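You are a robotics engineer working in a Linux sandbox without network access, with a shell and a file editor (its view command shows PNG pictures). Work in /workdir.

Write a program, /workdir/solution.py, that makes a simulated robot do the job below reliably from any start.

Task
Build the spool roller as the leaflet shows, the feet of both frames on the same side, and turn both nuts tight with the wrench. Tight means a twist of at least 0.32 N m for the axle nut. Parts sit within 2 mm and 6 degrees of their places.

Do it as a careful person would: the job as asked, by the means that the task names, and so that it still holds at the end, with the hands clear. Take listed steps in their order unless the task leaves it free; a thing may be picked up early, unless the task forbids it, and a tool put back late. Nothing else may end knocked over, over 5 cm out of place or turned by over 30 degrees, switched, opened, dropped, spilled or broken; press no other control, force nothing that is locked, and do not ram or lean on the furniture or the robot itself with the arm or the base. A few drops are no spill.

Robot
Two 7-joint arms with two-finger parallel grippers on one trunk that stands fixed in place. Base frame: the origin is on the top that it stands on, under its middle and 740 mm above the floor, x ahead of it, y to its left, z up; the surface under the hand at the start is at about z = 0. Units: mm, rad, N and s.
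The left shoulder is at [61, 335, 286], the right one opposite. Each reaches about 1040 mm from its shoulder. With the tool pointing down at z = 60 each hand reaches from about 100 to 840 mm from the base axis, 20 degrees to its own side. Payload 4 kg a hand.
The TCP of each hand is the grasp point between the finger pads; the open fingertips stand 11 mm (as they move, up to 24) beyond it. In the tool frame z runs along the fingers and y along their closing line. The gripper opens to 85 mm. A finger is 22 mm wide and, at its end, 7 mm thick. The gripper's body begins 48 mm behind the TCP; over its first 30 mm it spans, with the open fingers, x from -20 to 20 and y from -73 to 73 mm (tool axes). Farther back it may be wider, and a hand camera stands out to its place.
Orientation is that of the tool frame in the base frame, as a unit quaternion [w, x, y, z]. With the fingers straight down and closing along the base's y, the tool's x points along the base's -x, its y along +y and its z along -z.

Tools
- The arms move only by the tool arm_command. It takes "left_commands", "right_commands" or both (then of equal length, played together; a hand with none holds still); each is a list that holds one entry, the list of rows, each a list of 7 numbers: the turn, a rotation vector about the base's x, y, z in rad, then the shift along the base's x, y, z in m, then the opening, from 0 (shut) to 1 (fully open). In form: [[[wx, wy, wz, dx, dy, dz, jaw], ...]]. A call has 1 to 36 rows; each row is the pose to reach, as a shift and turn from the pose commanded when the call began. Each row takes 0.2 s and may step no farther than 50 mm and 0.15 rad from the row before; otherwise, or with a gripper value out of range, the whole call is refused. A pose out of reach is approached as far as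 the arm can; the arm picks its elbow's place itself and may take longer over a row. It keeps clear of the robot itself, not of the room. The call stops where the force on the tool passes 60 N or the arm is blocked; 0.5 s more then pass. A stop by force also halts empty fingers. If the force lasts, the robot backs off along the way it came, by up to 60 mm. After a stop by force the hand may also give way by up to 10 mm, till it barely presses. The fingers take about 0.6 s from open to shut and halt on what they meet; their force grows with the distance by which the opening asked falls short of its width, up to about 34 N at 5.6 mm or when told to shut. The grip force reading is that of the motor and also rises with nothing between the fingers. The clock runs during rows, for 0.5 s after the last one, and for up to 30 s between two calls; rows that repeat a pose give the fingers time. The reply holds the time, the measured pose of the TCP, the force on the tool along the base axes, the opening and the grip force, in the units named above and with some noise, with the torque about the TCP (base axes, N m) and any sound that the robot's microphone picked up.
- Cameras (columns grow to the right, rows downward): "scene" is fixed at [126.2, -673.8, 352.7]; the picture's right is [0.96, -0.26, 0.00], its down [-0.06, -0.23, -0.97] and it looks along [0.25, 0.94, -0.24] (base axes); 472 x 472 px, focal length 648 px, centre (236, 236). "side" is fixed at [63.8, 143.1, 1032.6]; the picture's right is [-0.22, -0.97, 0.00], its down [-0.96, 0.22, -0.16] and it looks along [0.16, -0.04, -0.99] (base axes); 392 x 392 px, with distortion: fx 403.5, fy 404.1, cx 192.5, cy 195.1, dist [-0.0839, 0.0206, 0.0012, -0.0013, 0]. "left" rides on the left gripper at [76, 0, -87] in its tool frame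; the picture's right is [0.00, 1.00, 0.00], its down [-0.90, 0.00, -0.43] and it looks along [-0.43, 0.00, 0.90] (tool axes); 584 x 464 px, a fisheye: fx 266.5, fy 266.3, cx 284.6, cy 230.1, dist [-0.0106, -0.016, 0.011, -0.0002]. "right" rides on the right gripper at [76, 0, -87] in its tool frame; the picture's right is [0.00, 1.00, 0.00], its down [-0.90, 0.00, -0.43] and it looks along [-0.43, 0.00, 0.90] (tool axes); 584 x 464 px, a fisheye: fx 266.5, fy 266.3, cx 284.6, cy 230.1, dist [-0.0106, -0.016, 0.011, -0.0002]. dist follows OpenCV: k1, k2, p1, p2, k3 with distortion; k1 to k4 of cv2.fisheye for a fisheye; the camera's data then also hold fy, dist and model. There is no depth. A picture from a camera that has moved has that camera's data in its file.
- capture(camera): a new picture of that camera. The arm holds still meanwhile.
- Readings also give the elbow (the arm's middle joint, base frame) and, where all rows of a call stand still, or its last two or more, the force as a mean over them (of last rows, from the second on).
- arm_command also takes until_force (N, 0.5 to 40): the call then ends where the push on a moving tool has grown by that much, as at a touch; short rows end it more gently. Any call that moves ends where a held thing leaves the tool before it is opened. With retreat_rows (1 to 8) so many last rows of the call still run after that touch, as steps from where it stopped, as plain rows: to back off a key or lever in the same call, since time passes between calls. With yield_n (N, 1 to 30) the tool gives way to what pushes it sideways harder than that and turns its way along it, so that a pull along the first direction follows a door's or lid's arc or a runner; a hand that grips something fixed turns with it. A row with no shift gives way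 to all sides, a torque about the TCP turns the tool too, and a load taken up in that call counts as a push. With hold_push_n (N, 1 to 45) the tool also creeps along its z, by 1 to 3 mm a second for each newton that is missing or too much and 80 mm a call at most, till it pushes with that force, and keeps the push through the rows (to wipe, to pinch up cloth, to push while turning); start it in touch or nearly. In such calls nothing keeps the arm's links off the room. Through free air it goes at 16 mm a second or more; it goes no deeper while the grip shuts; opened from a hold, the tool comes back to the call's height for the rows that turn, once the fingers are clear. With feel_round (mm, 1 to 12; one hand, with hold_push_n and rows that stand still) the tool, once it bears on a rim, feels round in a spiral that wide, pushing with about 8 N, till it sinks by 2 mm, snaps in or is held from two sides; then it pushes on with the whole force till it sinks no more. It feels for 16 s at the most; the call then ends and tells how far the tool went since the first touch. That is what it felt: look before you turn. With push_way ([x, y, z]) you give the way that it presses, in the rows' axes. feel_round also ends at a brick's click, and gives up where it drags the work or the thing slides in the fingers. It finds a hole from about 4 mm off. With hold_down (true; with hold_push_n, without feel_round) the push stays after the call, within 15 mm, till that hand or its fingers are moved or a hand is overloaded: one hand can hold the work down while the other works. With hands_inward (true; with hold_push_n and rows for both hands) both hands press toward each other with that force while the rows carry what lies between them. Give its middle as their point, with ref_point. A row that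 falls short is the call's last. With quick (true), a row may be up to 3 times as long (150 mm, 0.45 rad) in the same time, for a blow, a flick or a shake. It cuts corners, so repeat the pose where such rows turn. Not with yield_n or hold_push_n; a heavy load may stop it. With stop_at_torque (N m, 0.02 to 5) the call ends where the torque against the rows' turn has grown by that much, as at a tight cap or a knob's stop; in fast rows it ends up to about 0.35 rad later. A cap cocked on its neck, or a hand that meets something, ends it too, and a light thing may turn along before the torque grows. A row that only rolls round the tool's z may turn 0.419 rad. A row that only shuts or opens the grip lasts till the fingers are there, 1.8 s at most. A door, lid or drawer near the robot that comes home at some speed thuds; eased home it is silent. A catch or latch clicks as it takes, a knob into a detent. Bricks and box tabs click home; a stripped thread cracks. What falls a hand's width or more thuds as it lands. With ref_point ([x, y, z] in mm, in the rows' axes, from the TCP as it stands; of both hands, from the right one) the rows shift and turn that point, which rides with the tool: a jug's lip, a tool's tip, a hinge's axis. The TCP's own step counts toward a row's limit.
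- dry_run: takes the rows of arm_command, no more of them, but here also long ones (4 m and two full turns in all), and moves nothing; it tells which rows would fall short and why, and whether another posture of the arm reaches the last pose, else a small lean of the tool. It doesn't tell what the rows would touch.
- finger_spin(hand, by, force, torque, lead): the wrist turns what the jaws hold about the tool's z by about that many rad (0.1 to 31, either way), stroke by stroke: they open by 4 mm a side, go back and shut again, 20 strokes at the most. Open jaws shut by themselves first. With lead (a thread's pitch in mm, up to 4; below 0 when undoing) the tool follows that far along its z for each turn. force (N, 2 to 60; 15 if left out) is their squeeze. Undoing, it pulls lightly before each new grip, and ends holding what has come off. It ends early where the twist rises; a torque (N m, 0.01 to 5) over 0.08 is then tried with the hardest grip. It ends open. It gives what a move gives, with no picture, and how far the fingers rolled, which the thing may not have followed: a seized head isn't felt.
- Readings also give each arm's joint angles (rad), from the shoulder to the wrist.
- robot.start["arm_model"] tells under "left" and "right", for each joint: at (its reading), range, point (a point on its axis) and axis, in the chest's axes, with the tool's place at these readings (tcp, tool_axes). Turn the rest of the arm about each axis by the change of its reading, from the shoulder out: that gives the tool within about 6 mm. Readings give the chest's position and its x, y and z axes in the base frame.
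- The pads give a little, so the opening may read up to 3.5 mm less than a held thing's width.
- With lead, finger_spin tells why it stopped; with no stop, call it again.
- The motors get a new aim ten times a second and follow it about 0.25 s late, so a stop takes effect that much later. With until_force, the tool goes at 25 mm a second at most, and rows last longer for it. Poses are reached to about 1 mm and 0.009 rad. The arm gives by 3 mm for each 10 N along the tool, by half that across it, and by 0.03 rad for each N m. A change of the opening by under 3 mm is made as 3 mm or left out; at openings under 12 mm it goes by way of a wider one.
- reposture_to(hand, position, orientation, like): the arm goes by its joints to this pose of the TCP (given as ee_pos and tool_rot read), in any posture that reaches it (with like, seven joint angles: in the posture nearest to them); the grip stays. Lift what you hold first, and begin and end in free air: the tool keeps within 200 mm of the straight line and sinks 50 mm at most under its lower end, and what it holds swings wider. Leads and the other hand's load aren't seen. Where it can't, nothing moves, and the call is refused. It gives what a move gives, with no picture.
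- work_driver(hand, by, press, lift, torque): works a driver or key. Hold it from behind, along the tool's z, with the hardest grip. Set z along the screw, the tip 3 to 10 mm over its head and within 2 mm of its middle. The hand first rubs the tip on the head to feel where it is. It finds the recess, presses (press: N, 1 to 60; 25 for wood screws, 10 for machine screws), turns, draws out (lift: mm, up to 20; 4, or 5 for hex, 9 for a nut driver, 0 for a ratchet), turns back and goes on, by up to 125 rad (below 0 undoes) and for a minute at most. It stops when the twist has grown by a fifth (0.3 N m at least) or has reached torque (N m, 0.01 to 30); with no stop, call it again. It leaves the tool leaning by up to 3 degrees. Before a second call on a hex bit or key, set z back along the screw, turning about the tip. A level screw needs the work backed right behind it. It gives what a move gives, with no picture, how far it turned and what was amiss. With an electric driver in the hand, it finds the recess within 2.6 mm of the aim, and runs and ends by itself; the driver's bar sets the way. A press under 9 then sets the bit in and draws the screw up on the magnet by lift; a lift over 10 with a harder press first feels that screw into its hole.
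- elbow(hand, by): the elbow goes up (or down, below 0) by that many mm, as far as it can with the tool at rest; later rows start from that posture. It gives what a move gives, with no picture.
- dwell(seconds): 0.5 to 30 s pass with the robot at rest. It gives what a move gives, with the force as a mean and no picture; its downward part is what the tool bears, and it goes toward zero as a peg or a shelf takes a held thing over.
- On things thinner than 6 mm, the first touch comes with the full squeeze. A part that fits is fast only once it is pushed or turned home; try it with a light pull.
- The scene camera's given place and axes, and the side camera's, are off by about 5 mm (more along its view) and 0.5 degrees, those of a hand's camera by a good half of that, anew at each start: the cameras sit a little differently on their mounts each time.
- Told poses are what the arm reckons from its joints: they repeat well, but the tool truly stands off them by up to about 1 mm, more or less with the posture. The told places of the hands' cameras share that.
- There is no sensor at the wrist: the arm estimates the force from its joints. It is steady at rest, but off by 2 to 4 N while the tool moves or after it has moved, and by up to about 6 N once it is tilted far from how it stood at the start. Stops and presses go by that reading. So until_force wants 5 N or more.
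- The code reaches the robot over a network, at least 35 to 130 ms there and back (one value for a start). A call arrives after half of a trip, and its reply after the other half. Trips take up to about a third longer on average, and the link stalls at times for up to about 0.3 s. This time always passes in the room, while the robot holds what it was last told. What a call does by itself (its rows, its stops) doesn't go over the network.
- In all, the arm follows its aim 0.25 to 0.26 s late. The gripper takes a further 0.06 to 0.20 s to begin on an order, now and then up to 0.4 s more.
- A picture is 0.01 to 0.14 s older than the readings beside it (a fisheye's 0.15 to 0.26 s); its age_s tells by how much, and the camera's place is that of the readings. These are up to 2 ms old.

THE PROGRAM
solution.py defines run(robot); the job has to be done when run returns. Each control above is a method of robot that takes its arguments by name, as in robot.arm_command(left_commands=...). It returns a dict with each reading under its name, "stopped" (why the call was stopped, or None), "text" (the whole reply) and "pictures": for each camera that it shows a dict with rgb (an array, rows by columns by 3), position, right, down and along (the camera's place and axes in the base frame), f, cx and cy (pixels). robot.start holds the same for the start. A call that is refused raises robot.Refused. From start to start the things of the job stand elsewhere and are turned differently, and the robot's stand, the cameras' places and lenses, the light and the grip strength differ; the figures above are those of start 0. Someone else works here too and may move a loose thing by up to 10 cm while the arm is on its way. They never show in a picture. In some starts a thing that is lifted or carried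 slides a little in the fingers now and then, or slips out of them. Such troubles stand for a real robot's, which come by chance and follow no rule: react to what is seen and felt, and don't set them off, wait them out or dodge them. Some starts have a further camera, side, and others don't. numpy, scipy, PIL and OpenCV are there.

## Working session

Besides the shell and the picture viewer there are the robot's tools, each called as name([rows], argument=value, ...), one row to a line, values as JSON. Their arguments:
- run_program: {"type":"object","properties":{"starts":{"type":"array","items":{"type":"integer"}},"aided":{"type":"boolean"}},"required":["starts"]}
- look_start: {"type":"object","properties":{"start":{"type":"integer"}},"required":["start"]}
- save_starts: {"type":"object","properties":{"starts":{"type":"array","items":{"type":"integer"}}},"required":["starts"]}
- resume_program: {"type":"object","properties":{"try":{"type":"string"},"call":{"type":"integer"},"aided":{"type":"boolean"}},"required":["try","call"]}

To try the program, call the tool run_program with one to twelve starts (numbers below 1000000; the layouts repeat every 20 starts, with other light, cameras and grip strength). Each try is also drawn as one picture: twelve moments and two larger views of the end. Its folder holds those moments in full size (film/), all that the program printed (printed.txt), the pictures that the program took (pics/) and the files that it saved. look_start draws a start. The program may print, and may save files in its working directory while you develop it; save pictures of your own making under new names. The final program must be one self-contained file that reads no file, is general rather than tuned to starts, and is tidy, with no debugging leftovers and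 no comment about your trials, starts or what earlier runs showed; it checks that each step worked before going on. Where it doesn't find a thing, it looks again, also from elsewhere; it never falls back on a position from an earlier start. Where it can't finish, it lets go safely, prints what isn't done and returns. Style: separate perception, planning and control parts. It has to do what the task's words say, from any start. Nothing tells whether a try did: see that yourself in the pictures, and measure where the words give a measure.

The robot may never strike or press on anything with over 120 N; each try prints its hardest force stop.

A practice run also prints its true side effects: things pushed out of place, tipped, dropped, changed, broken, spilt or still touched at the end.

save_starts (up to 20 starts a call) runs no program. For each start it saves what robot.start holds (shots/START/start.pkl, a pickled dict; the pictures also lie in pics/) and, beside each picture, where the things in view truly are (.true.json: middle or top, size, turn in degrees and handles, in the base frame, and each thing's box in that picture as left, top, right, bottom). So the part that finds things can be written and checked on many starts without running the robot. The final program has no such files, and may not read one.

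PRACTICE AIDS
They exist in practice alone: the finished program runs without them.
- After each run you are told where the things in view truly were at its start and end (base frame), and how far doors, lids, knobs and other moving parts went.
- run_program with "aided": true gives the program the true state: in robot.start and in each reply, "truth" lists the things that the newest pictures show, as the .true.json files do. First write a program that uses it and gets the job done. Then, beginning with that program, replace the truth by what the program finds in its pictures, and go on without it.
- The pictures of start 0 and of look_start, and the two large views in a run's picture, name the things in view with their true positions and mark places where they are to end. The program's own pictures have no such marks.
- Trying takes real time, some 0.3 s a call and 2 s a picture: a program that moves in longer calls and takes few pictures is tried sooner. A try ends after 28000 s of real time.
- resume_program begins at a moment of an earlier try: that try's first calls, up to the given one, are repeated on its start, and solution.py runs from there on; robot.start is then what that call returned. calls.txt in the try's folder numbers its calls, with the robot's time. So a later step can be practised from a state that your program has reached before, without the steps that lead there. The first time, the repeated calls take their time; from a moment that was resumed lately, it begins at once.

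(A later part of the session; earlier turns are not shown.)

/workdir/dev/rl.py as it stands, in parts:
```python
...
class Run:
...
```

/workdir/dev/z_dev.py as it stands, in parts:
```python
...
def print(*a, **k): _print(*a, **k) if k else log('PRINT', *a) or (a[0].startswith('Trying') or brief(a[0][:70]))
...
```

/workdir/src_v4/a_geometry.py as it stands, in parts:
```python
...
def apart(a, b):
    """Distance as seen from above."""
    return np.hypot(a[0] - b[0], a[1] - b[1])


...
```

```bash
cd /workdir; for s in 164 170; do echo == $s; awk '/## \|.span/{n++} n==1' runs/013_start$s/log.txt | grep -v "look [0-9]\|FACTS\|in_hand" | sed 's/\["[a-z]* joints allow.*//' | cut -c1-190 | sed -n 8,100p; done
```

```text
== 164
 946.4 l look_at_jaw<line_up<tighten<tighten_both [319.1  49.2 171. ] y76.0 t-0.1 r135 d [-0.2  0.   0.1] F [ 3.3 -0.1 -0.4] T [0.06 0.48 0.12] w 13.6   W3456
 946.4 refit True axle frame [304.11 -89.98  18.17] up s0.82 truth-est [ 0.89  0.08 -0.17] tilt 0 yaw -89.40
 946.4 nut_on_frame (array([303.59, -40.17, 119.42]), np.float64(-6.3))
 948.8 l travel<line_up<tighten<tighten_both [282.5  48.2 172.5] y-261.2 t-0.0 r159 d [0.2 0.1 0.3] F [ 3.6 -0.4 -1.3] T [0.19 0.53 0.09] w 13.6  
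 949.9 l look_at_jaw<line_up<tighten<tighten_both [282.5  48.2 172.4] y-261.2 t-0.0 r159 d [0.2 0.1 0.2] F [ 3.5 -0.4 -1.3] T [0.19 0.51 0.1 ] w 13.6   W3462
 949.9 refit True axle frame [304.1  -90.03  18.17] up s0.86 truth-est [ 0.9   0.12 -0.17] tilt 0 yaw -89.40
 949.9 nut_on_frame (array([303.7 , -40.19, 119.42]), np.float64(-6.4))
 949.9 LINE_UP top [304.07 -90.04 112.17] -89.4 s0.92 nut [303.7  -40.19 119.42] -66.4 held [70.51 -1.67 17.52]
 952.1 l go<slide_on<tighten<tighten_both [282.7  48.9 138.4] y-261.2 t-0.0 r161 d [-0.1  0.4 -0. ] F [ 2.  -0.9  1.9] T [0.19 0.19 0.37] w 13.6  
 953.1 l look_at_jaw<follow_nut<slide_on<tighten [282.9  48.7 138.7] y-261.2 t-0.0 r161 d [0.1 0.2 0.3] F [ 1.9 -0.8  1.8] T [0.18 0.17 0.35] w 13.6   W3467
 953.1 FOLLOW back 21.0 True top [303.76 -90.19 112.17] -89.7 s0.93 miss [ 0.39 -0.22 -0.37] jaw [295.32 -20.65 121.33] -66.5
 954.3 l go<slide_on<tighten<tighten_both [284.3  44.4 138.2] y-261.2 t-0.0 r161 d [-0.4 -0.3 -0.1] F [ 1.7 -0.9  0.7] T [0.22 0.21 0.13] w 13.6  
 955.8 l slide_on<tighten<tighten_both<attempt [287.   38.8 137.7] y-261.2 t-0.0 r162 d [-0.1 -0.3 -0.6] F [ 2.4 -1.2 -0.3] T [0.28 0.42 0.18] w 13.6  
 956.9 l look_at_jaw<follow_nut<slide_on<tighten [287.   38.9 138. ] y-261.2 t-0.0 r162 d [-0.1 -0.2 -0.3] F [ 2.4 -1.4 -0.3] T [0.31 0.42 0.18] w 13.6   W3501
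 956.9 FOLLOW back 11 True top [303.68 -90.25 112.17] -89.6 s0.82 miss [-0.19 -0.25  0.04] jaw [299.4  -30.39 120.91] -66.5
 958.4 l slide_on<tighten<tighten_both<attempt [289.3  34.1 137.9] y-261.2 t-0.0 r162 d [ 0.2 -0.5 -0.4] F [ 2.1 -1.4 -0.6] T [0.29 0.5  0.01] w 13.6  
 959.5 l look_at_jaw<follow_nut<slide_on<tighten [289.2  34.3 138. ] y-261.2 t-0.0 r162 d [ 0.1 -0.3 -0.3] F [ 2.1 -1.3 -0.4] T [0.3  0.49 0.02] w 13.6   W3543
 959.5 FOLLOW back 6 True top [303.91 -90.47 112.17] -89.6 s0.86 miss [-0.01 -0.28  0.12] jaw [301.58 -35.02 120.81] -66.5
 961.1 l slide_on<tighten<tighten_both<attempt [290.8  30.  137.9] y-261.2 t-0.0 r162 d [-0.3  0.2 -0.4] F [ 3.8 -2.2 -0.5] T [0.48 0.79 0.17] w 13.6  
 962.1 l look_at_jaw<follow_nut<slide_on<tighten [290.8  30.  137.9] y-261.2 t-0.0 r162 d [-0.3  0.2 -0.4] F [ 3.6 -2.2 -0.6] T [0.5  0.79 0.17] w 13.6   W3588
 962.1 FOLLOW back 0.8 True top [303.92 -90.47 112.17] -89.6 s0.88 miss [ 0.7  -0.04  0.19] jaw [303.11 -39.24 120.74] -66.5
 963.6 l twist_at<stroke<tighten<tighten_both [290.8  30.  137.9] y-261.2 t-0.0 r162 d [-0.3  0.2 -0.4] F [ 3.7 -2.1 -0.6] T [0.49 0.8  0.17] w 13.6  
 963.6 TWIST 0.14 = T 0.17 lag 0.003 yaw -261.2
 964.5 l twist_at<stroke<tighten<tighten_both [290.8  30.  137.9] y-261.2 t-0.0 r162 d [-0.3  0.2 -0.4] F [ 3.6 -2.1 -0.5] T [0.5  0.78 0.17] w 13.6  
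 964.5 TWIST 0.14 = T 0.17 lag 0.003 yaw -261.2
 965.5 l twist_at<stroke<tighten<tighten_both [290.8  30.  137.9] y-261.2 t-0.0 r162 d [-0.3  0.2 -0.4] F [ 3.7 -2.2 -0.5] T [0.5  0.79 0.16] w 13.6  
 965.5 TWIST 0.13 = T 0.16 lag 0.003 yaw -261.2
 966.4 l twist_at<stroke<tighten<tighten_both [293.6  30.  138.3] y-262.6 t-0.0 r161 d [ 0.7 -0.1  0. ] F [ 3.1 -0.7  0. ] T [0.09 0.54 0.18] w 13.6  
 966.4 TWIST 0.16 = T 0.18 lag 0.004 yaw -262.6
 967.4 l twist_at<stroke<tighten<tighten_both [295.1  30.5 138.1] y-264.4 t0.2 r159 d [ 0.5  0.2 -0.2] F [ 2.5 -0.2  0.2] T [-0.09  0.55  0.15] w 13.6  
 967.4 TWIST 0.04 = T 0.15 lag -0.002 yaw -264.4
 968.4 l twist_at<stroke<tighten<tighten_both [297.2  30.5 137.9] y-265.5 t0.0 r158 d [ 0.8 -0.  -0.4] F [2.7 2.2 0.7] T [-0.05  0.4   0.2 ] w 13.6  
 968.4 TWIST 0.15 = T 0.20 lag 0.003 yaw -265.5
 969.4 l twist_at<stroke<tighten<tighten_both [298.4  31.  138. ] y-266.7 t0.0 r157 d [ 0.2  0.3 -0.3] F [2.6 0.6 0. ] T [-0.12  0.42  0.33] w 13.6  
 969.4 TWIST 0.30 = T 0.33 lag 0.008 yaw -266.7
 970.4 l look_at_jaw<follow_nut<stroke<tighten [298.9  31.  138. ] y-267.1 t0.0 r156 d [ 0.7  0.3 -0.3] F [3.2 0.3 0. ] T [-0.16  0.44  0.38] w 13.6   W3729
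 970.4 FOLLOW back 0.8 True top [303.79 -90.46 112.17] -91.1 s0.85 miss [ 0.79 -0.05  0.08] jaw [304.47 -39.1  120.85] -72.3
 971.6 l twist_at<stroke<tighten<tighten_both [300.7  31.1 138.1] y-268.5 t0.0 r155 d [ 0.8  0.3 -0.2] F [2.8 2.2 0.3] T [-0.09  0.36  0.35] w 13.6  
 971.6 TWIST 0.19 = T 0.35 lag 0.001 yaw -268.5
 972.5 l twist_at<stroke<tighten<tighten_both [302.1  30.9 138.1] y-269.9 t-0.1 r154 d [ 0.4  0.  -0.2] F [3.4 1.8 1. ] T [-0.03  0.45  0.35] w 13.6  
 972.5 TWIST 0.20 = T 0.35 lag 0.002 yaw -269.9
 973.5 l twist_at<stroke<tighten<tighten_both [303.9  30.9 138.4] y88.5 t-0.2 r152 d [ 0.4 -0.   0.1] F [2.2 0.9 0.9] T [0.16 0.1  0.27] w 13.6  
 973.5 TWIST 0.13 = T 0.27 lag -0.000 yaw 88.5
 974.4 l twist_at<stroke<tighten<tighten_both [305.7  31.  138.6] y87.2 t-0.2 r151 d [0.4 0.1 0.3] F [ 2.9 -0.9  0. ] T [0.29 0.38 0.36] w 13.6  
 974.4 TWIST 0.21 = T 0.36 lag 0.002 yaw 87.2
 975.5 l look_at_jaw<follow_nut<stroke<tighten [305.7  31.  138.6] y87.1 t-0.3 r151 d [0.4 0.1 0.3] F [ 2.9 -1.8 -0.2] T [0.3  0.39 0.33] w 13.6   W3812
 975.5 FOLLOW back 0.8 True top [303.71 -90.67 112.17] -91.2 s0.82 miss [ 0.89  0.07 -0.09] jaw [304.51 -39.21 121.02] -78.2
 976.6 l twist_at<stroke<tighten<tighten_both [307.6  31.  138.5] y85.7 t-0.4 r150 d [0.5 0.2 0.2] F [1.6 0.  0.4] T [0.21 0.3  0.36] w 13.6  
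 976.6 TWIST 0.18 = T 0.36 lag 0.000 yaw 85.7
 977.6 l twist_at<stroke<tighten<tighten_both [309.3  31.  138.5] y84.3 t-0.2 r148 d [0.5 0.3 0.2] F [1.3 1.2 2. ] T [0.3  0.24 0.36] w 13.6  
 977.6 TWIST 0.20 = T 0.36 lag 0.001 yaw 84.3
 978.6 l twist_at<stroke<tighten<tighten_both [311.4  30.8 138.7] y82.9 t-0.2 r147 d [0.8 0.2 0.4] F [0.6 1.6 1.3] T [0.39 0.22 0.42] w 13.6  
 978.6 TWIST 0.22 = T 0.42 lag 0.001 yaw 82.9
 979.5 l twist_at<stroke<tighten<tighten_both [312.9  30.8 138.5] y81.7 t-0.2 r146 d [0.5 0.4 0.2] F [-0.6  1.6  1.4] T [0.25 0.1  0.36] w 13.6  
 979.5 TWIST 0.28 = T 0.36 lag 0.006 yaw 81.7
 980.6 l look_at_jaw<follow_nut<stroke<tighten [313.   30.8 138.4] y81.7 t-0.2 r146 d [0.6 0.4 0.1] F [-0.5  1.5  1.5] T [0.25 0.04 0.34] w 13.6   W3894
 980.6 FOLLOW back 0.8 True top [304.38 -90.45 112.17] -91.2 s0.83 miss [ 0.78 -0.18  0.1 ] jaw [305.59 -39.04 120.83] -83.5
 981.7 l twist_at<stroke<tighten<tighten_both [314.8  30.3 138.9] y80.2 t-0.2 r144 d [0.7 0.2 0.6] F [0.2 1.3 1.1] T [0.27 0.12 0.46] w 13.6  
 981.7 TWIST 0.29 = T 0.46 lag 0.004 yaw 80.2
 982.7 l twist_at<stroke<tighten<tighten_both [316.5  30.1 139. ] y78.8 t-0.3 r143 d [0.6 0.2 0.7] F [0.3 2.1 1.7] T [0.13 0.12 0.54] w 14.0  
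 982.7 TWIST 0.35 = T 0.54 lag 0.005 yaw 78.8
 983.7 l twist_at<stroke<tighten<tighten_both [318.4  30.1 138.8] y77.3 t-0.3 r141 d [0.8 0.6 0.5] F [0.1 1.8 2.5] T [0.12 0.02 0.47] w 14.0  
 983.7 TWIST 0.30 = T 0.47 lag 0.004 yaw 77.3
 984.6 l twist_at<stroke<tighten<tighten_both [320.2  29.7 138.8] y76.0 t-0.3 r140 d [0.8 0.5 0.5] F [-0.8  1.4  2. ] T [0.18 0.04 0.62] w 14.0  
 984.6 TWIST 0.42 = T 0.62 lag 0.006 yaw 76.0
 985.7 l look_at_jaw<follow_nut<stroke<tighten [320.4  29.7 138.8] y75.9 t-0.3 r140 d [1.  0.5 0.5] F [-0.7  1.2  1.9] T [0.2  0.02 0.6 ] w 14.0   W3973
 985.7 FOLLOW back 0.8 True top [305.06 -90.49 112.17] -91.2 s0.88 miss [ 0.78 -0.09  0.65] jaw [306.33 -39.09 120.29] -89.4
 986.8 l twist_at<stroke<tighten<tighten_both [321.8  29.3 138.9] y74.7 t-0.2 r139 d [0.7 0.6 0.6] F [-0.1  1.4  3.9] T [0.23 0.22 0.45] w 14.0  
 986.8 TWIST 0.37 = T 0.45 lag 0.009 yaw 74.7
 987.8 l twist_at<stroke<tighten<tighten_both [323.6  29.1 138.9] y73.2 t-0.3 r138 d [0.8 0.8 0.6] F [0.4 1.7 3.6] T [0.39 0.2  0.53] w 14.0  
 987.8 TWIST 0.37 = T 0.53 lag 0.006 yaw 73.2
 988.8 l twist_at<stroke<tighten<tighten_both [325.4  28.6 139.1] y71.9 t-0.3 r137 d [0.9 0.8 0.8] F [1.  3.4 3.8] T [0.19 0.36 0.55] w 14.0  
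 988.8 TWIST 0.42 = T 0.55 lag 0.009 yaw 71.9
 989.7 l twist_at<stroke<tighten<tighten_both [327.7  27.9 138.9] y70.3 t-0.1 r135 d [1.5 0.7 0.6] F [1.8 2.3 3.4] T [0.3  0.38 0.58] w 14.0  
 989.7 TWIST 0.40 = T 0.58 lag 0.006 yaw 70.3
 990.8 l look_at_jaw<follow_nut<stroke<tighten [327.8  27.9 138.9] y70.2 t-0.1 r135 d [1.6 0.7 0.6] F [2.2 2.4 3.6] T [0.27 0.4  0.55] w 14.0   W4053
 990.8 FOLLOW back 0.8 True top [305.7  -90.58 112.17] -91.2 s0.87 miss [ 0.65 -0.21  0.2 ] jaw [307.2  -39.33 120.73] -95.0
 991.9 l twist_at<stroke<tighten<tighten_both [328.9  27.3 138.8] y69.1 t-0.1 r133 d [1.  0.6 0.5] F [2.2 1.  2.5] T [0.2  0.19 0.71] w 14.0  
 991.9 TWIST 0.52 = T 0.71 lag 0.010 yaw 69.1
 992.8 l twist_at<stroke<tighten<tighten_both [330.8  26.2 138.8] y67.8 t-0.1 r133 d [1.2 0.2 0.5] F [1.8 0.7 4.2] T [0.09 0.56 0.85] w 14.0  
 992.8 TWIST 0.64 = T 0.85 lag 0.013 yaw 67.8
 993.8 l twist_at<stroke<tighten<tighten_both [331.7  25.5 138.9] y66.7 t-0.1 r132 d [0.5 0.1 0.6] F [2.3 0.4 2.4] T [0.14 0.5  0.95] w 14.4  
 993.8 TWIST 0.80 = T 0.95 lag 0.019 yaw 66.7
 994.7 l twist_at<stroke<tighten<tighten_both [333.4  24.4 138.7] y65.3 t-0.1 r130 d [ 0.6 -0.3  0.4] F [1.3 0.2 4.4] T [0.21 0.36 1.03] w 14.8  
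 994.7 TWIST 0.82 = T 1.03 lag 0.018 yaw 65.3
 995.8 l look_at_jaw<follow_nut<stroke<tighten [333.4  24.5 138.6] y65.1 t-0.0 r130 d [ 0.6 -0.2  0.3] F [ 1.5 -1.6  1.7] T [0.19 0.33 1.11] w 14.8   W4128
 995.8 FOLLOW back 0.8 False top [306.83 -92.7  112.17] -92.6 s0.85 miss [1.   2.72 0.34] jaw [306.87 -40.66 120.59] -100.1
 996.9 l twist_at<stroke<tighten<tighten_both [329.2  25.4 139.3] y67.7 t0.1 r133 d [ 1.6 -1.4  1. ] F [ 4.8 -3.4  1.3] T [0.36 0.42 0.55] w 14.0  
 996.9 TWIST -0.02 = T 0.55 lag -0.018 yaw 67.7
 996.9 ## flat0.82
 999.3 l tighten<tighten_both<attempt<<genexpr> [330.6  47.  137.8] y68.1 t-0.0 r131 d [ 0.2 -0.6 -0.5] F [ 1.3 -1.   1.5] T [0.28 0.12 0.01] w 13.6  
1002.1 l travel<line_up<tighten<tighten_both [282.7  47.9 172.7] y-261.1 t0.0 r161 d [ 0.3 -0.2  0.2] F [2.2 1.  1.4] T [0.11 0.39 0.14] w 13.6  
1003.1 l look_at_jaw<line_up<tighten<tighten_both [282.7  48.  172.6] y-261.1 t0.0 r161 d [ 0.3 -0.1  0.1] F [2.4 1.  1.3] T [0.11 0.44 0.13] w 13.6   W4203
== 170
1065.4 l look_at_jaw<line_up<tighten<tighten_both [319.8  98.5 168.9] y75.4 t0.0 r129 d [-0.4 -0.1 -0.5] F [ 1.  -1.3  0.4] T [ 0.16  0.01 -0.03] w 13.5   W3874
1065.4 refit True axle frame [304.07 -40.94  18.16] up s0.84 truth-est [ 0.93 -0.05 -0.16] tilt 0 yaw -89.95
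1065.4 nut_on_frame (array([303.86,   9.08, 119.41]), np.float64(-17.2))
1067.5 l travel<line_up<tighten<tighten_both [300.6  99.9 169.7] y87.6 t0.0 r142 d [ 0.4  0.4 -0.6] F [-0.7 -1.2  1.5] T [ 0.25 -0.2  -0.04] w 13.5  
1068.5 l look_at_jaw<line_up<tighten<tighten_both [300.6  99.9 169.7] y87.6 t0.0 r142 d [ 0.4  0.4 -0.6] F [-0.7 -1.2  1.5] T [ 0.24 -0.19 -0.05] w 13.5   W3879
1068.5 refit True axle frame [304.28 -40.98  18.16] up s0.76 truth-est [ 0.72 -0.01 -0.16] tilt 0 yaw -89.99
1068.5 nut_on_frame (array([304.22,   8.99, 119.41]), np.float64(-17.3))
1068.5 LINE_UP top [304.21 -41.01 112.16] -90.1 s0.77 nut [304.22   8.99 119.41] -77.3 held [70.67 -1.92 15.77]
1070.8 l go<slide_on<tighten<tighten_both [300.4  99.9 136.7] y87.6 t0.0 r145 d [-0.3 -0.3  0. ] F [ 1.6 -2.   1. ] T [0.31 0.14 0.05] w 13.5  
1071.9 l look_at_jaw<follow_nut<slide_on<tighten [300.4  99.9 136.8] y87.6 t0.0 r145 d [-0.3 -0.3  0.1] F [ 1.7 -2.   1. ] T [0.3  0.16 0.05] w 13.5   W3883
1071.9 FOLLOW back 21.0 True top [303.94 -40.98 112.16] -90.2 s0.89 miss [-0.19  0.11 -0.13] jaw [299.4   29.28 121.1 ] -77.2
1073.0 l go<slide_on<tighten<tighten_both [301.9  96.  136.5] y87.6 t0.0 r145 d [ 0.2 -0.2 -0.1] F [ 0.5 -0.7 -2.1] T [ 0.16  0.02 -0.08] w 13.5  
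1074.6 l slide_on<tighten<tighten_both<attempt [303.1  90.1 136.6] y87.2 t-0.0 r146 d [ 0.1 -0.3 -0. ] F [-0.9  0.8  0.8] T [-0.07 -0.3  -0.01] w 13.5  
1075.7 l look_at_jaw<follow_nut<slide_on<tighten [302.9  90.1 136.5] y87.2 t-0.0 r146 d [-0.1 -0.3 -0.1] F [-0.7  0.4  0.9] T [-0.1  -0.29 -0.01] w 13.5   W3911
1075.7 FOLLOW back 11 True top [303.88 -41.3  112.16] -90.2 s0.84 miss [0.08 0.15 0.15] jaw [301.45  19.47 120.8 ] -77.6
1077.2 l slide_on<tighten<tighten_both<attempt [304.   85.1 136.7] y87.2 t-0.0 r146 d [-0.1 -0.4  0.1] F [0.  0.7 1.2] T [-0.08 -0.25  0.  ] w 13.5  
1078.2 l look_at_jaw<follow_nut<slide_on<tighten [304.   85.3 136.7] y87.2 t-0.0 r146 d [-0.1 -0.2  0.1] F [-0.2  0.5  0.9] T [-0.07 -0.24 -0.02] w 13.5   W3947
1078.2 FOLLOW back 6 True top [303.78 -41.24 112.16] -90.3 s0.90 miss [ 0.23  0.13 -0.22] jaw [302.51  14.8  121.15] -77.6
1079.8 l slide_on<tighten<tighten_both<attempt [305.4  80.1 136.9] y87.2 t-0.0 r146 d [ 0.2 -0.3  0.3] F [1.1 0.3 0.5] T [ 0.04 -0.06  0.14] w 13.5  
1080.8 l look_at_jaw<follow_nut<slide_on<tighten [305.4  80.2 136.8] y87.2 t-0.0 r146 d [ 0.2 -0.2  0.2] F [ 0.7 -0.4 -0.1] T [ 0.04 -0.06  0.11] w 13.5   W3980
1080.8 FOLLOW back 0.8 True top [304.17 -41.79 112.16] -90.1 s0.91 miss [ 0.81  0.06 -0.13] jaw [303.83   9.76 121.05] -77.6
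1082.2 l twist_at<stroke<tighten<tighten_both [305.4  80.2 136.8] y87.2 t-0.0 r146 d [ 0.2 -0.2  0.2] F [ 0.7 -0.3  0. ] T [ 0.04 -0.06  0.11] w 13.5  
1082.2 TWIST 0.02 = T 0.11 lag -0.002 yaw 87.2
1083.2 l twist_at<stroke<tighten<tighten_both [305.4  80.2 136.8] y87.2 t-0.0 r146 d [ 0.2 -0.2  0.2] F [ 0.7 -0.3  0. ] T [ 0.04 -0.06  0.11] w 13.5  
1083.2 TWIST 0.02 = T 0.11 lag -0.002 yaw 87.2
1084.2 l twist_at<stroke<tighten<tighten_both [305.4  80.2 136.8] y87.2 t-0.0 r146 d [ 0.2 -0.2  0.2] F [ 0.6 -0.4 -0.1] T [ 0.05 -0.06  0.12] w 13.5  
1084.2 TWIST 0.03 = T 0.12 lag -0.002 yaw 87.2
1085.1 l twist_at<stroke<tighten<tighten_both [307.2  80.7 136.3] y85.9 t-0.0 r145 d [ 0.2  0.3 -0.3] F [-1.   0.1  0.8] T [-0.05 -0.15 -0.04] w 13.5  
1085.1 TWIST -0.04 = T -0.04 lag -0.001 yaw 85.9
1086.1 l twist_at<stroke<tighten<tighten_both [309.   80.  136.8] y84.6 t-0.0 r144 d [ 0.2 -0.3  0.2] F [-1.5  0.4 -0.3] T [ 0.12 -0.18  0.04] w 13.5  
1086.1 TWIST 0.04 = T 0.04 lag 0.001 yaw 84.6
1087.0 l twist_at<stroke<tighten<tighten_both [310.7  79.8 136.2] y83.0 t0.2 r143 d [ 0.2 -0.3 -0.4] F [-0.8 -1.7  0.3] T [ 0.23 -0.13  0.09] w 13.5  
1087.0 TWIST 0.04 = T 0.09 lag -0.000 yaw 83.0
1088.0 l twist_at<stroke<tighten<tighten_both [312.4  79.9 136.2] y81.7 t0.1 r141 d [ 0.1 -0.1 -0.4] F [ 0.6 -1.1  1.8] T [ 0.   -0.08  0.14] w 13.5  
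1088.0 TWIST 0.10 = T 0.14 lag 0.002 yaw 81.7
1089.1 l look_at_jaw<follow_nut<stroke<tighten [312.3  79.9 136.3] y81.6 t0.1 r141 d [-0.  -0.1 -0.3] F [ 0.5 -1.1  1.7] T [-0.02 -0.08  0.14] w 13.5   W4081
1089.1 FOLLOW back 0.8 True top [303.74 -41.67 112.16] -90.6 s0.90 miss [0.9  0.23 0.19] jaw [303.83   9.98 120.73] -83.2
1090.2 l twist_at<stroke<tighten<tighten_both [314.1  80.  136.3] y80.3 t0.1 r140 d [ 0.   0.3 -0.3] F [-0.1  0.7  0.5] T [ 0.08 -0.09  0.08] w 13.5  
1090.2 TWIST 0.08 = T 0.08 lag 0.003 yaw 80.3
1091.2 l twist_at<stroke<tighten<tighten_both [316.1  79.6 136.3] y79.0 t0.2 r139 d [ 0.2  0.1 -0.3] F [-0.6 -1.  -0.3] T [-0.07 -0.28  0.21] w 13.5  
1091.2 TWIST 0.17 = T 0.21 lag 0.004 yaw 79.0
1092.1 l twist_at<stroke<tighten<tighten_both [318.   79.7 136.4] y77.7 t0.2 r137 d [ 0.4  0.5 -0.2] F [1.8 2.6 2.4] T [-0.19 -0.12  0.14] w 13.5  
1092.1 TWIST 0.17 = T 0.14 lag 0.006 yaw 77.7
1093.1 l twist_at<stroke<tighten<tighten_both [319.5  79.3 136.5] y76.1 t0.1 r136 d [ 0.1  0.5 -0.1] F [1.8 2.5 2. ] T [-0.03 -0.09  0.22] w 13.5  
1093.1 TWIST 0.17 = T 0.22 lag 0.004 yaw 76.1
1094.1 l look_at_jaw<follow_nut<stroke<tighten [319.5  79.2 136.5] y76.0 t0.1 r136 d [ 0.1  0.4 -0.1] F [1.8 2.4 2.1] T [-0.03 -0.08  0.2 ] w 13.5   W4145
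1094.1 FOLLOW back 0.8 True top [303.94 -41.32 112.16] -91.3 s0.86 miss [0.74 0.19 0.05] jaw [304.78  10.21 120.87] -88.8
1095.3 l twist_at<stroke<tighten<tighten_both [321.3  78.6 136.8] y74.6 t0.1 r135 d [0.2 0.2 0.2] F [ 0.4  2.6 -1.5] T [-0.02 -0.32  0.34] w 13.5  
1095.3 TWIST 0.22 = T 0.34 lag 0.003 yaw 74.6
1096.2 l twist_at<stroke<tighten<tighten_both [323.1  78.3 137. ] y73.4 t-0.1 r134 d [0.3 0.3 0.4] F [-1.6  0.5  1.6] T [ 0.41 -0.5   0.32] w 13.5  
1096.2 TWIST 0.27 = T 0.32 lag 0.007 yaw 73.4
1097.2 l twist_at<stroke<tighten<tighten_both [324.5  77.9 136.9] y71.9 t-0.2 r133 d [-0.1  0.4  0.3] F [-0.1  1.1 -0.8] T [ 0.32 -0.35  0.37] w 13.5  
1097.2 TWIST 0.26 = T 0.37 lag 0.005 yaw 71.9
1098.2 l twist_at<stroke<tighten<tighten_both [326.   77.4 137.1] y70.5 t-0.3 r131 d [-0.3  0.5  0.5] F [1.6 2.5 0.4] T [-0.04 -0.16  0.39] w 13.5  
1098.2 TWIST 0.28 = T 0.39 lag 0.005 yaw 70.5
1099.2 l look_at_jaw<follow_nut<stroke<tighten [326.   77.4 137.1] y70.5 t-0.3 r131 d [-0.3  0.5  0.5] F [1.7 2.5 0.2] T [-0.06 -0.18  0.37] w 13.5   W4209
1099.2 FOLLOW back 0.8 True top [304.16 -41.27 112.16] -91.2 s0.85 miss [0.65 0.16 0.14] jaw [305.08  10.17 120.79] -94.3
1100.3 l twist_at<stroke<tighten<tighten_both [328.2  76.8 137.1] y69.0 t-0.2 r130 d [0.3 0.4 0.5] F [-0.4  2.   2.1] T [-0.08 -0.05  0.28] w 13.5  
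1100.3 TWIST 0.21 = T 0.28 lag 0.004 yaw 69.0
1101.3 l twist_at<stroke<tighten<tighten_both [329.7  76.4 136.8] y67.7 t-0.0 r128 d [0.1 0.7 0.2] F [0.5 3.  0.7] T [0.04 0.02 0.32] w 13.5  
1101.3 TWIST 0.29 = T 0.32 lag 0.008 yaw 67.7
1102.3 l twist_at<stroke<tighten<tighten_both [331.4  75.5 137.3] y66.3 t-0.3 r127 d [0.1 0.4 0.7] F [-1.5  3.2  0.3] T [ 0.04 -0.23  0.25] w 13.5  
1102.3 TWIST 0.26 = T 0.25 lag 0.008 yaw 66.3
1103.2 l twist_at<stroke<tighten<tighten_both [332.9  75.3 137.2] y64.7 t-0.1 r126 d [-0.   0.9  0.6] F [-1.7  3.1  1.6] T [ 0.15 -0.26  0.35] w 13.5  
1103.2 TWIST 0.25 = T 0.35 lag 0.004 yaw 64.7
1104.3 l look_at_jaw<follow_nut<stroke<tighten [332.9  75.2 137.2] y64.7 t0.0 r126 d [-0.   0.8  0.6] F [-1.4  2.9  1.6] T [ 0.13 -0.27  0.32] w 13.5   W4273
1104.3 FOLLOW back 0.8 True top [304.47 -41.12 112.16] -91.1 s0.84 miss [ 0.51  0.13 -0.25] jaw [305.51  10.18 121.17] -100.1
1105.4 l twist_at<stroke<tighten<tighten_both [334.5  74.4 137.2] y63.3 t-0.0 r124 d [-0.1  0.7  0.6] F [0.1 1.2 0.4] T [ 0.09 -0.21  0.33] w 14.0  
1105.4 TWIST 0.26 = T 0.33 lag 0.006 yaw 63.3
1106.4 l twist_at<stroke<tighten<tighten_both [335.8  73.7 137.4] y62.1 t-0.0 r123 d [-0.4  0.8  0.8] F [-0.3  3.1  2.2] T [-0.02 -0.17  0.53] w 14.0  
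1106.4 TWIST 0.42 = T 0.53 lag 0.009 yaw 62.1
1107.3 l twist_at<stroke<tighten<tighten_both [337.4  72.8 137.2] y60.7 t-0.0 r122 d [-0.4  0.7  0.6] F [-0.5  3.3  1.2] T [-0.11 -0.25  0.46] w 14.0  
1107.3 TWIST 0.38 = T 0.46 lag 0.009 yaw 60.7
1108.3 l twist_at<stroke<tighten<tighten_both [338.8  72.4 137.3] y59.3 t-0.0 r121 d [-0.5  1.2  0.7] F [-0.7  2.6  1.9] T [ 0.22 -0.11  0.35] w 14.0  
1108.3 TWIST 0.36 = T 0.35 lag 0.011 yaw 59.3
1109.3 l look_at_jaw<follow_nut<stroke<tighten [338.9  72.3 137.4] y59.3 t-0.1 r121 d [-0.4  1.1  0.8] F [-0.7  2.7  2.1] T [ 0.26 -0.08  0.33] w 14.0   W4355
1109.3 FOLLOW back 0.8 True top [304.5  -41.22 112.16] -91.2 s0.85 miss [ 0.5  -0.   -0.31] jaw [305.82  10.02 121.22] -105.5
1110.5 l twist_at<stroke<tighten<tighten_both [340.7  71.3 137.3] y57.7 t-0.1 r120 d [-0.2  1.   0.7] F [-1.5  2.4  0.5] T [-0.01 -0.1   0.41] w 14.0  
1110.5 TWIST 0.34 = T 0.41 lag 0.008 yaw 57.7
1111.4 l twist_at<stroke<tighten<tighten_both [342.1  70.5 137.4] y56.5 t-0.1 r119 d [-0.3  1.1  0.8] F [-0.2  3.8  1.7] T [-0.13 -0.07  0.43] w 14.0  
1111.4 TWIST 0.40 = T 0.43 lag 0.011 yaw 56.5
1112.4 l twist_at<stroke<tighten<tighten_both [344.1  69.1 137.3] y54.8 t-0.1 r117 d [0.2 0.7 0.7] F [-0.9  2.8  1.8] T [ 0.01 -0.35  0.41] w 14.0  
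1112.4 TWIST 0.31 = T 0.41 lag 0.006 yaw 54.8
1113.3 l twist_at<stroke<tighten<tighten_both [345.1  68.3 137.3] y53.7 t-0.1 r116 d [-0.3  0.9  0.7] F [-2.2  4.4  1.7] T [-0.23 -0.3   0.6 ] w 14.0  
1113.3 TWIST 0.52 = T 0.60 lag 0.013 yaw 53.7
1114.4 l look_at_jaw<follow_nut<stroke<tighten [345.1  68.3 137.3] y53.6 t-0.1 r116 d [-0.3  0.9  0.7] F [-2.1  4.4  1.8] T [-0.23 -0.3   0.6 ] w 14.0   W4438
1114.4 FOLLOW back 0.8 True top [304.67 -41.72 112.16] -91.3 s0.85 miss [ 0.52  0.08 -0.24] jaw [306.14   9.52 121.16] -111.2
1115.5 l twist_at<stroke<tighten<tighten_both [346.9  66.6 136.8] y52.5 t0.1 r115 d [0.1 0.3 0.2] F [-0.8  2.  -0.4] T [ 0.14 -0.25  0.63] w 14.0  
1115.5 TWIST 0.58 = T 0.63 lag 0.016 yaw 52.5
1116.6 l twist_at<stroke<tighten<tighten_both [348.3  65.8 136.9] y51.0 t0.1 r114 d [0.1 0.5 0.3] F [-1.7  1.1 -0.1] T [-0.14 -0.2   1.02] w 14.5  
1116.6 TWIST 0.78 = T 1.02 lag 0.016 yaw 51.0
1117.7 l look_at_jaw<follow_nut<stroke<tighten [348.4  66.  136.8] y50.1 t0.1 r113 d [0.2 0.7 0.2] F [-2.4 -0.3 -0.9] T [-0.1  -0.21  0.89] w 14.8   W4493
1117.7 FOLLOW back 0.8 False top [305.79 -43.32 112.16] -92.4 s0.85 miss [1.17 3.09 0.07] jaw [305.86   9.71 120.84] -114.7
```

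```bash
cd /workdir; cat > dev/t44.py <<'E'
from rl import *
import re
for st in sys.argv[1:]:
    r=Run('013_start'+st); print('==',st)
    for k,l in enumerate(r.L):
        if 'jaw' not in l['why']: continue
        T={}
        for t in l['truth']: T.setdefault(t['name'],[]).append(t)
        f=lambda t:'%s y%.0f t%.0f'%(np.array(t['centre']).astype(int),t['yaw'],t['tilt'])
        print(k,'%.0f'%l['t'],l['why'].split('<')[2][:8],'w%.1f'%l['w'],'top',*map(f,T.get('side frame',[])),'nuts',*map(f,sorted(T.get('axle nut',[]),key=lambda t:apart(t['centre'],l['tcp']))),'sp',*map(f,T.get('spanner',[])),'bd',*['%s %.0f'%(np.array(t['centre'][:2]).astype(int),t['yaw']) for t in T.get('roller kit board',[])])
E
cd dev; python3 t44.py 164 170 172 175 171 2>&1 | cut -c1-210 | awk '/==/{n=0} n++<17'
```

```text
== 164
57 946 tighten w13.6 top [296 -90 111] y-89 t5 nuts [304 -40 120] y84 t0 [ 306 -140  120] y8 t0 sp [321  53 155] y-103 t2 bd [305 -90] -90
58 950 tighten w13.6 top [296 -90 111] y-89 t5 nuts [304 -40 120] y84 t0 [ 306 -140  120] y8 t0 sp [283  52 156] y-81 t2 bd [305 -90] -90
59 953 slide_on w13.6 top [296 -90 111] y-89 t5 nuts [304 -40 120] y84 t0 [ 306 -140  120] y8 t0 sp [283  53 123] y-81 t2 bd [305 -90] -90
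60 957 slide_on w13.6 top [296 -90 111] y-89 t6 nuts [304 -40 120] y84 t0 [ 306 -140  120] y8 t0 sp [287  43 122] y-81 t2 bd [305 -90] -90
61 960 slide_on w13.6 top [296 -90 111] y-89 t6 nuts [304 -40 120] y84 t0 [ 306 -140  120] y8 t0 sp [290  39 122] y-81 t2 bd [305 -90] -90
62 962 slide_on w13.6 top [296 -90 111] y-89 t6 nuts [304 -40 120] y84 t0 [ 306 -140  120] y8 t0 sp [291  34 122] y-81 t2 bd [305 -90] -90
63 970 stroke w13.6 top [296 -90 111] y-91 t6 nuts [306 -40 120] y81 t0 [ 304 -140  120] y6 t0 sp [300  35 122] y-86 t2 bd [305 -90] -90
64 976 stroke w13.6 top [296 -90 111] y-91 t6 nuts [306 -40 120] y76 t0 [ 304 -140  120] y6 t0 sp [307  35 123] y-91 t2 bd [305 -90] -90
65 981 stroke w13.6 top [296 -90 111] y-91 t5 nuts [306 -40 120] y71 t0 [ 305 -140  120] y6 t0 sp [314  35 123] y-97 t2 bd [305 -90] -90
66 986 stroke w14.0 top [297 -90 112] y-91 t5 nuts [307 -40 120] y66 t1 [ 305 -140  120] y6 t1 sp [322  34 123] y-102 t2 bd [305 -90] -90
67 991 stroke w14.0 top [298 -90 112] y-91 t5 nuts [308 -41 120] y61 t1 [ 306 -141  120] y6 t1 sp [330  32 123] y-108 t2 bd [305 -90] -90
68 996 stroke w14.8 top [299 -92 112] y-92 t5 nuts [310 -43 120] y58 t1 [ 306 -143  120] y5 t1 sp [336  28 123] y-110 t1 bd [307 -93] -91
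69 1003 tighten w13.6 top [331 -93 113] y-90 t15 nuts [343 -43 118] y62 t21 [ 343 -143  118] y8 t21 sp [283  52 156] y-80 t3 bd [307 -93] -91
75 1045 tighten w13.6 top [331 -93 113] y-90 t15 nuts [342 -43 118] y62 t20 [ 342 -143  118] y8 t20 sp [283  53 156] y-81 t2 bd [307 -93] -91
81 1086 tighten w13.6 top [330 -93 113] y-90 t15 nuts [341 -43 118] y62 t20 [ 341 -143  118] y8 t20 sp [283  53 155] y-81 t2 bd [307 -93] -91
87 1128 tighten w13.6 top [329 -93 113] y-90 t14 nuts [340 -43 119] y62 t19 [ 340 -143  119] y7 t19 sp [283  53 155] y-80 t2 bd [307 -93] -91
== 170
63 1065 tighten w13.5 top [296 -41 111] y-90 t5 nuts [304   9 120] y-107 t0 [305 -91 120] y83 t0 sp [322 103 154] y-104 t2 bd [305 -41] -90
64 1068 tighten w13.5 top [296 -41 111] y-90 t5 nuts [304   9 120] y-107 t0 [305 -91 120] y83 t0 sp [301 104 155] y-92 t2 bd [305 -41] -90
65 1072 slide_on w13.5 top [296 -41 111] y-90 t5 nuts [304   9 120] y-107 t0 [305 -91 120] y83 t0 sp [301 104 122] y-92 t2 bd [305 -41] -90
66 1076 slide_on w13.5 top [296 -41 111] y-90 t5 nuts [304   9 120] y-107 t0 [305 -91 120] y84 t0 sp [304  95 122] y-92 t2 bd [305 -41] -90
67 1078 slide_on w13.5 top [295 -41 111] y-90 t5 nuts [304   9 120] y-107 t0 [305 -91 120] y84 t0 sp [305  90 122] y-92 t2 bd [305 -41] -90
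68 1081 slide_on w13.5 top [296 -41 111] y-90 t5 nuts [304   9 120] y-107 t0 [305 -91 120] y84 t0 sp [306  85 122] y-92 t2 bd [305 -41] -90
69 1089 stroke w13.5 top [295 -41 111] y-90 t5 nuts [304   9 120] y-110 t0 [304 -91 120] y83 t0 sp [314  84 122] y-97 t1 bd [305 -41] -90
70 1094 stroke w13.5 top [296 -41 111] y-91 t5 nuts [305   9 120] y-115 t0 [304 -91 120] y82 t0 sp [321  83 122] y-103 t1 bd [305 -41] -90
71 1099 stroke w13.5 top [296 -41 111] y-91 t5 nuts [306   9 120] y-120 t0 [304 -91 120] y82 t0 sp [328  81 122] y-108 t1 bd [305 -41] -90
72 1104 stroke w13.5 top [296 -41 111] y-91 t5 nuts [306   9 120] y-125 t0 [304 -91 120] y82 t0 sp [335  79 122] y-113 t1 bd [305 -41] -90
73 1109 stroke w14.0 top [296 -41 111] y-91 t5 nuts [306   9 120] y-130 t0 [304 -91 120] y82 t0 sp [342  76 123] y-119 t1 bd [305 -41] -90
74 1114 stroke w14.0 top [296 -41 111] y-91 t5 nuts [306   9 120] y-136 t0 [305 -91 120] y82 t0 sp [348  72 123] y-124 t1 bd [305 -41] -90
75 1118 stroke w14.8 top [297 -43 111] y-92 t5 nuts [308   7 120] y-137 t0 [305 -93 120] y81 t0 sp [351  69 122] y-125 t1 bd [306 -43] -91
76 1125 tighten w13.5 top [422 -44  39] y-91 t90 nuts [431   6  31] y-91 t90 [428 -94  31] y89 t90 sp [302 104 156] y-91 t2 bd [306 -43] -91
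82 1167 tighten w13.5 top [422 -44  39] y-91 t90 nuts [431   6  31] y-91 t90 [428 -94  31] y89 t90 sp [302 104 155] y-91 t2 bd [306 -43] -91
== 172
61 1063 tighten w13.6 top [296  60 111] y-90 t5 nuts [305 110 120] y148 t0 [305  10 120] y72 t0 sp [323 203 154] y-104 t2 bd [305  60] -90
62 1067 tighten w13.6 top [296  60 111] y-90 t5 nuts [305 110 120] y148 t0 [305  10 120] y72 t0 sp [278 201 155] y-77 t2 bd [305  60] -90
63 1070 slide_on w13.6 top [296  60 111] y-90 t5 nuts [305 110 120] y148 t0 [305  10 120] y72 t0 sp [278 201 122] y-76 t2 bd [305  60] -90
64 1074 slide_on w13.6 top [296  60 111] y-90 t6 nuts [305 110 120] y148 t0 [305  10 120] y72 t0 sp [282 192 122] y-77 t2 bd [305  60] -90
65 1077 slide_on w13.6 top [296  60 111] y-90 t6 nuts [305 110 120] y148 t0 [305  10 120] y72 t0 sp [285 188 122] y-77 t2 bd [305  60] -90
66 1080 slide_on w13.6 top [296  60 111] y-90 t6 nuts [305 110 120] y148 t0 [305  10 120] y71 t0 sp [287 183 122] y-77 t2 bd [305  60] -90
67 1089 stroke w13.6 top [296  60 111] y-90 t6 nuts [305 110 120] y145 t0 [304  10 120] y71 t0 sp [295 185 122] y-83 t1 bd [305  60] -90
68 1094 stroke w13.6 top [296  60 111] y-91 t6 nuts [306 110 120] y139 t0 [304  10 120] y71 t0 sp [302 185 122] y-88 t1 bd [305  60] -90
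69 1100 stroke w13.6 top [296  60 111] y-91 t6 nuts [306 110 120] y134 t0 [304  10 120] y71 t0 sp [310 185 122] y-93 t1 bd [305  60] -90
70 1105 stroke w13.6 top [296  60 111] y-91 t5 nuts [306 110 120] y129 t0 [305  10 120] y71 t0 sp [317 185 122] y-99 t1 bd [305  60] -90
71 1110 stroke w14.1 top [297  60 111] y-91 t5 nuts [307 110 120] y124 t0 [305  10 120] y71 t0 sp [324 183 122] y-104 t1 bd [305  60] -90
72 1116 stroke w14.1 top [297  59 112] y-91 t5 nuts [307 109 120] y119 t0 [305   9 120] y71 t0 sp [331 181 122] y-110 t1 bd [305  60] -90
73 1121 stroke w15.6 top [299  58 111] y-93 t5 nuts [311 107 120] y117 t0 [306   7 120] y69 t0 sp [338 178 122] y-112 t1 bd [308  58] -92
74 1129 tighten w13.6 top [298  76 115] y-95 t6 nuts [311 125 126] y115 t3 [303  26 121] y67 t3 sp [277 201 157] y-75 t12 bd [306  80] -95
== 175
62 1063 tighten w13.6 top [540 -54 111] y0 t5 nuts [489 -46 120] y109 t0 [589 -45 120] y151 t0 sp [396 -29 154] y-13 t2 bd [540 -45] 0
63 1067 tighten w13.6 top [540 -54 111] y0 t5 nuts [489 -46 120] y109 t0 [589 -45 120] y151 t0 sp [395 -58 156] y5 t2 bd [540 -45] 0
64 1070 slide_on w13.6 top [540 -54 111] y0 t5 nuts [489 -46 120] y109 t0 [589 -45 120] y151 t0 sp [395 -60 123] y5 t2 bd [540 -45] 0
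65 1074 slide_on w13.6 top [540 -54 111] y0 t6 nuts [490 -45 120] y109 t0 [590 -45 120] y151 t0 sp [404 -56 123] y5 t2 bd [540 -45] 0
66 1076 slide_on w13.6 top [540 -54 111] y0 t6 nuts [490 -45 120] y109 t0 [590 -45 120] y151 t0 sp [410 -55 123] y5 t2 bd [540 -45] 0
67 1079 slide_on w13.6 top [540 -54 111] y0 t6 nuts [490 -45 120] y109 t0 [590 -45 120] y151 t0 sp [414 -53 123] y5 t2 bd [540 -45] 0
68 1087 stroke w13.6 top [540 -54 111] y-1 t6 nuts [490 -44 120] y107 t0 [590 -46 120] y150 t0 sp [414 -45 122] y0 t2 bd [540 -45] 0
69 1092 stroke w13.6 top [540 -54 111] y-1 t6 nuts [490 -44 120] y102 t0 [590 -46 120] y150 t0 sp [414 -38 123] y-6 t1 bd [540 -45] 0
70 1097 stroke w13.9 top [540 -53 111] y-1 t5 nuts [490 -44 120] y97 t0 [590 -45 120] y150 t0 sp [415 -30 123] y-11 t2 bd [540 -45] 0
71 1102 stroke w13.9 top [540 -54 111] y-1 t5 nuts [490 -44 120] y92 t0 [590 -45 120] y150 t0 sp [417 -23 123] y-17 t1 bd [540 -45] 0
72 1107 stroke w14.3 top [541 -52 111] y-2 t5 nuts [491 -41 120] y88 t1 [591 -44 120] y149 t0 sp [420 -15 123] y-21 t1 bd [541 -44] -1
73 1112 stroke w15.6 top [543 -52 111] y-5 t5 nuts [494 -39 120] y85 t0 [593 -47 120] y146 t0 sp [424  -9 123] y-24 t1 bd [543 -43] -4
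74 1121 tighten w13.6 top [518 -55 115] y-8 t6 nuts [569 -53 121] y143 t3 [470 -39 126] y82 t3 sp [ 619 -134  157] y108 t10 bd [515 -46] -7
== 171
59 1166 tighten w13.7 top [540 -54 111] y1 t5 nuts [490 -45 120] y167 t0 [590 -44 120] y-28 t0 sp [398 -29 155] y-14 t2 bd [540 -45] 0
60 1169 tighten w13.7 top [540 -54 111] y1 t5 nuts [490 -45 120] y167 t0 [590 -44 120] y-28 t0 sp [397 -57 156] y3 t2 bd [540 -45] 0
61 1172 slide_on w13.7 top [540 -54 111] y1 t5 nuts [490 -45 120] y167 t0 [590 -44 120] y-28 t0 sp [395 -57 122] y3 t2 bd [540 -45] 0
62 1176 slide_on w13.7 top [540 -54 111] y1 t6 nuts [490 -45 120] y167 t0 [590 -44 120] y-28 t0 sp [405 -54 122] y3 t2 bd [540 -45] 0
63 1179 slide_on w13.7 top [540 -54 111] y1 t6 nuts [490 -46 120] y167 t0 [590 -44 120] y-28 t0 sp [410 -53 122] y3 t2 bd [540 -45] 0
64 1182 slide_on w13.7 top [540 -54 111] y1 t6 nuts [490 -46 120] y167 t0 [590 -45 120] y-28 t0 sp [415 -51 122] y3 t2 bd [540 -45] 0
65 1190 stroke w13.7 top [540 -54 111] y-1 t6 nuts [490 -45 120] y166 t0 [590 -46 120] y-30 t0 sp [415 -43 122] y-2 t1 bd [540 -45] 0
66 1195 stroke w14.0 top [540 -54 111] y-1 t6 nuts [490 -44 120] y161 t0 [590 -46 120] y-30 t0 sp [415 -36 123] y-7 t1 bd [540 -45] 0
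67 1200 stroke w14.0 top [540 -54 111] y-1 t6 nuts [490 -44 120] y156 t0 [590 -46 120] y-30 t0 sp [416 -29 123] y-12 t1 bd [540 -45] 0
68 1206 stroke w14.0 top [540 -54 111] y-1 t5 nuts [491 -44 120] y150 t0 [590 -45 120] y-30 t0 sp [418 -21 123] y-18 t1 bd [540 -45] 0
69 1211 stroke w15.1 top [542 -51 111] y-2 t5 nuts [492 -40 120] y148 t0 [592 -44 120] y-31 t0 sp [421 -14 123] y-21 t1 bd [542 -43] -1
70 1218 tighten w13.7 top [542 -16 113] y1 t17 nuts [491  -6 117] y153 t22 [591  -4 117] y-26 t22 sp [397 -57 157] y4 t3 bd [542 -43] -1
76 1261 tighten w13.7 top [540  71  39] y1 t90 nuts [490  78  31] y-179 t90 [590  79  31] y1 t90 sp [396 -56 155] y3 t2 bd [542 -43] -1
82 1304 tighten w13.7 top [540  71  39] y1 t90 nuts [490  78  31] y-179 t90 [590  79  31] y1 t90 sp [396 -56 155] y3 t2 bd [542 -43] -1
```

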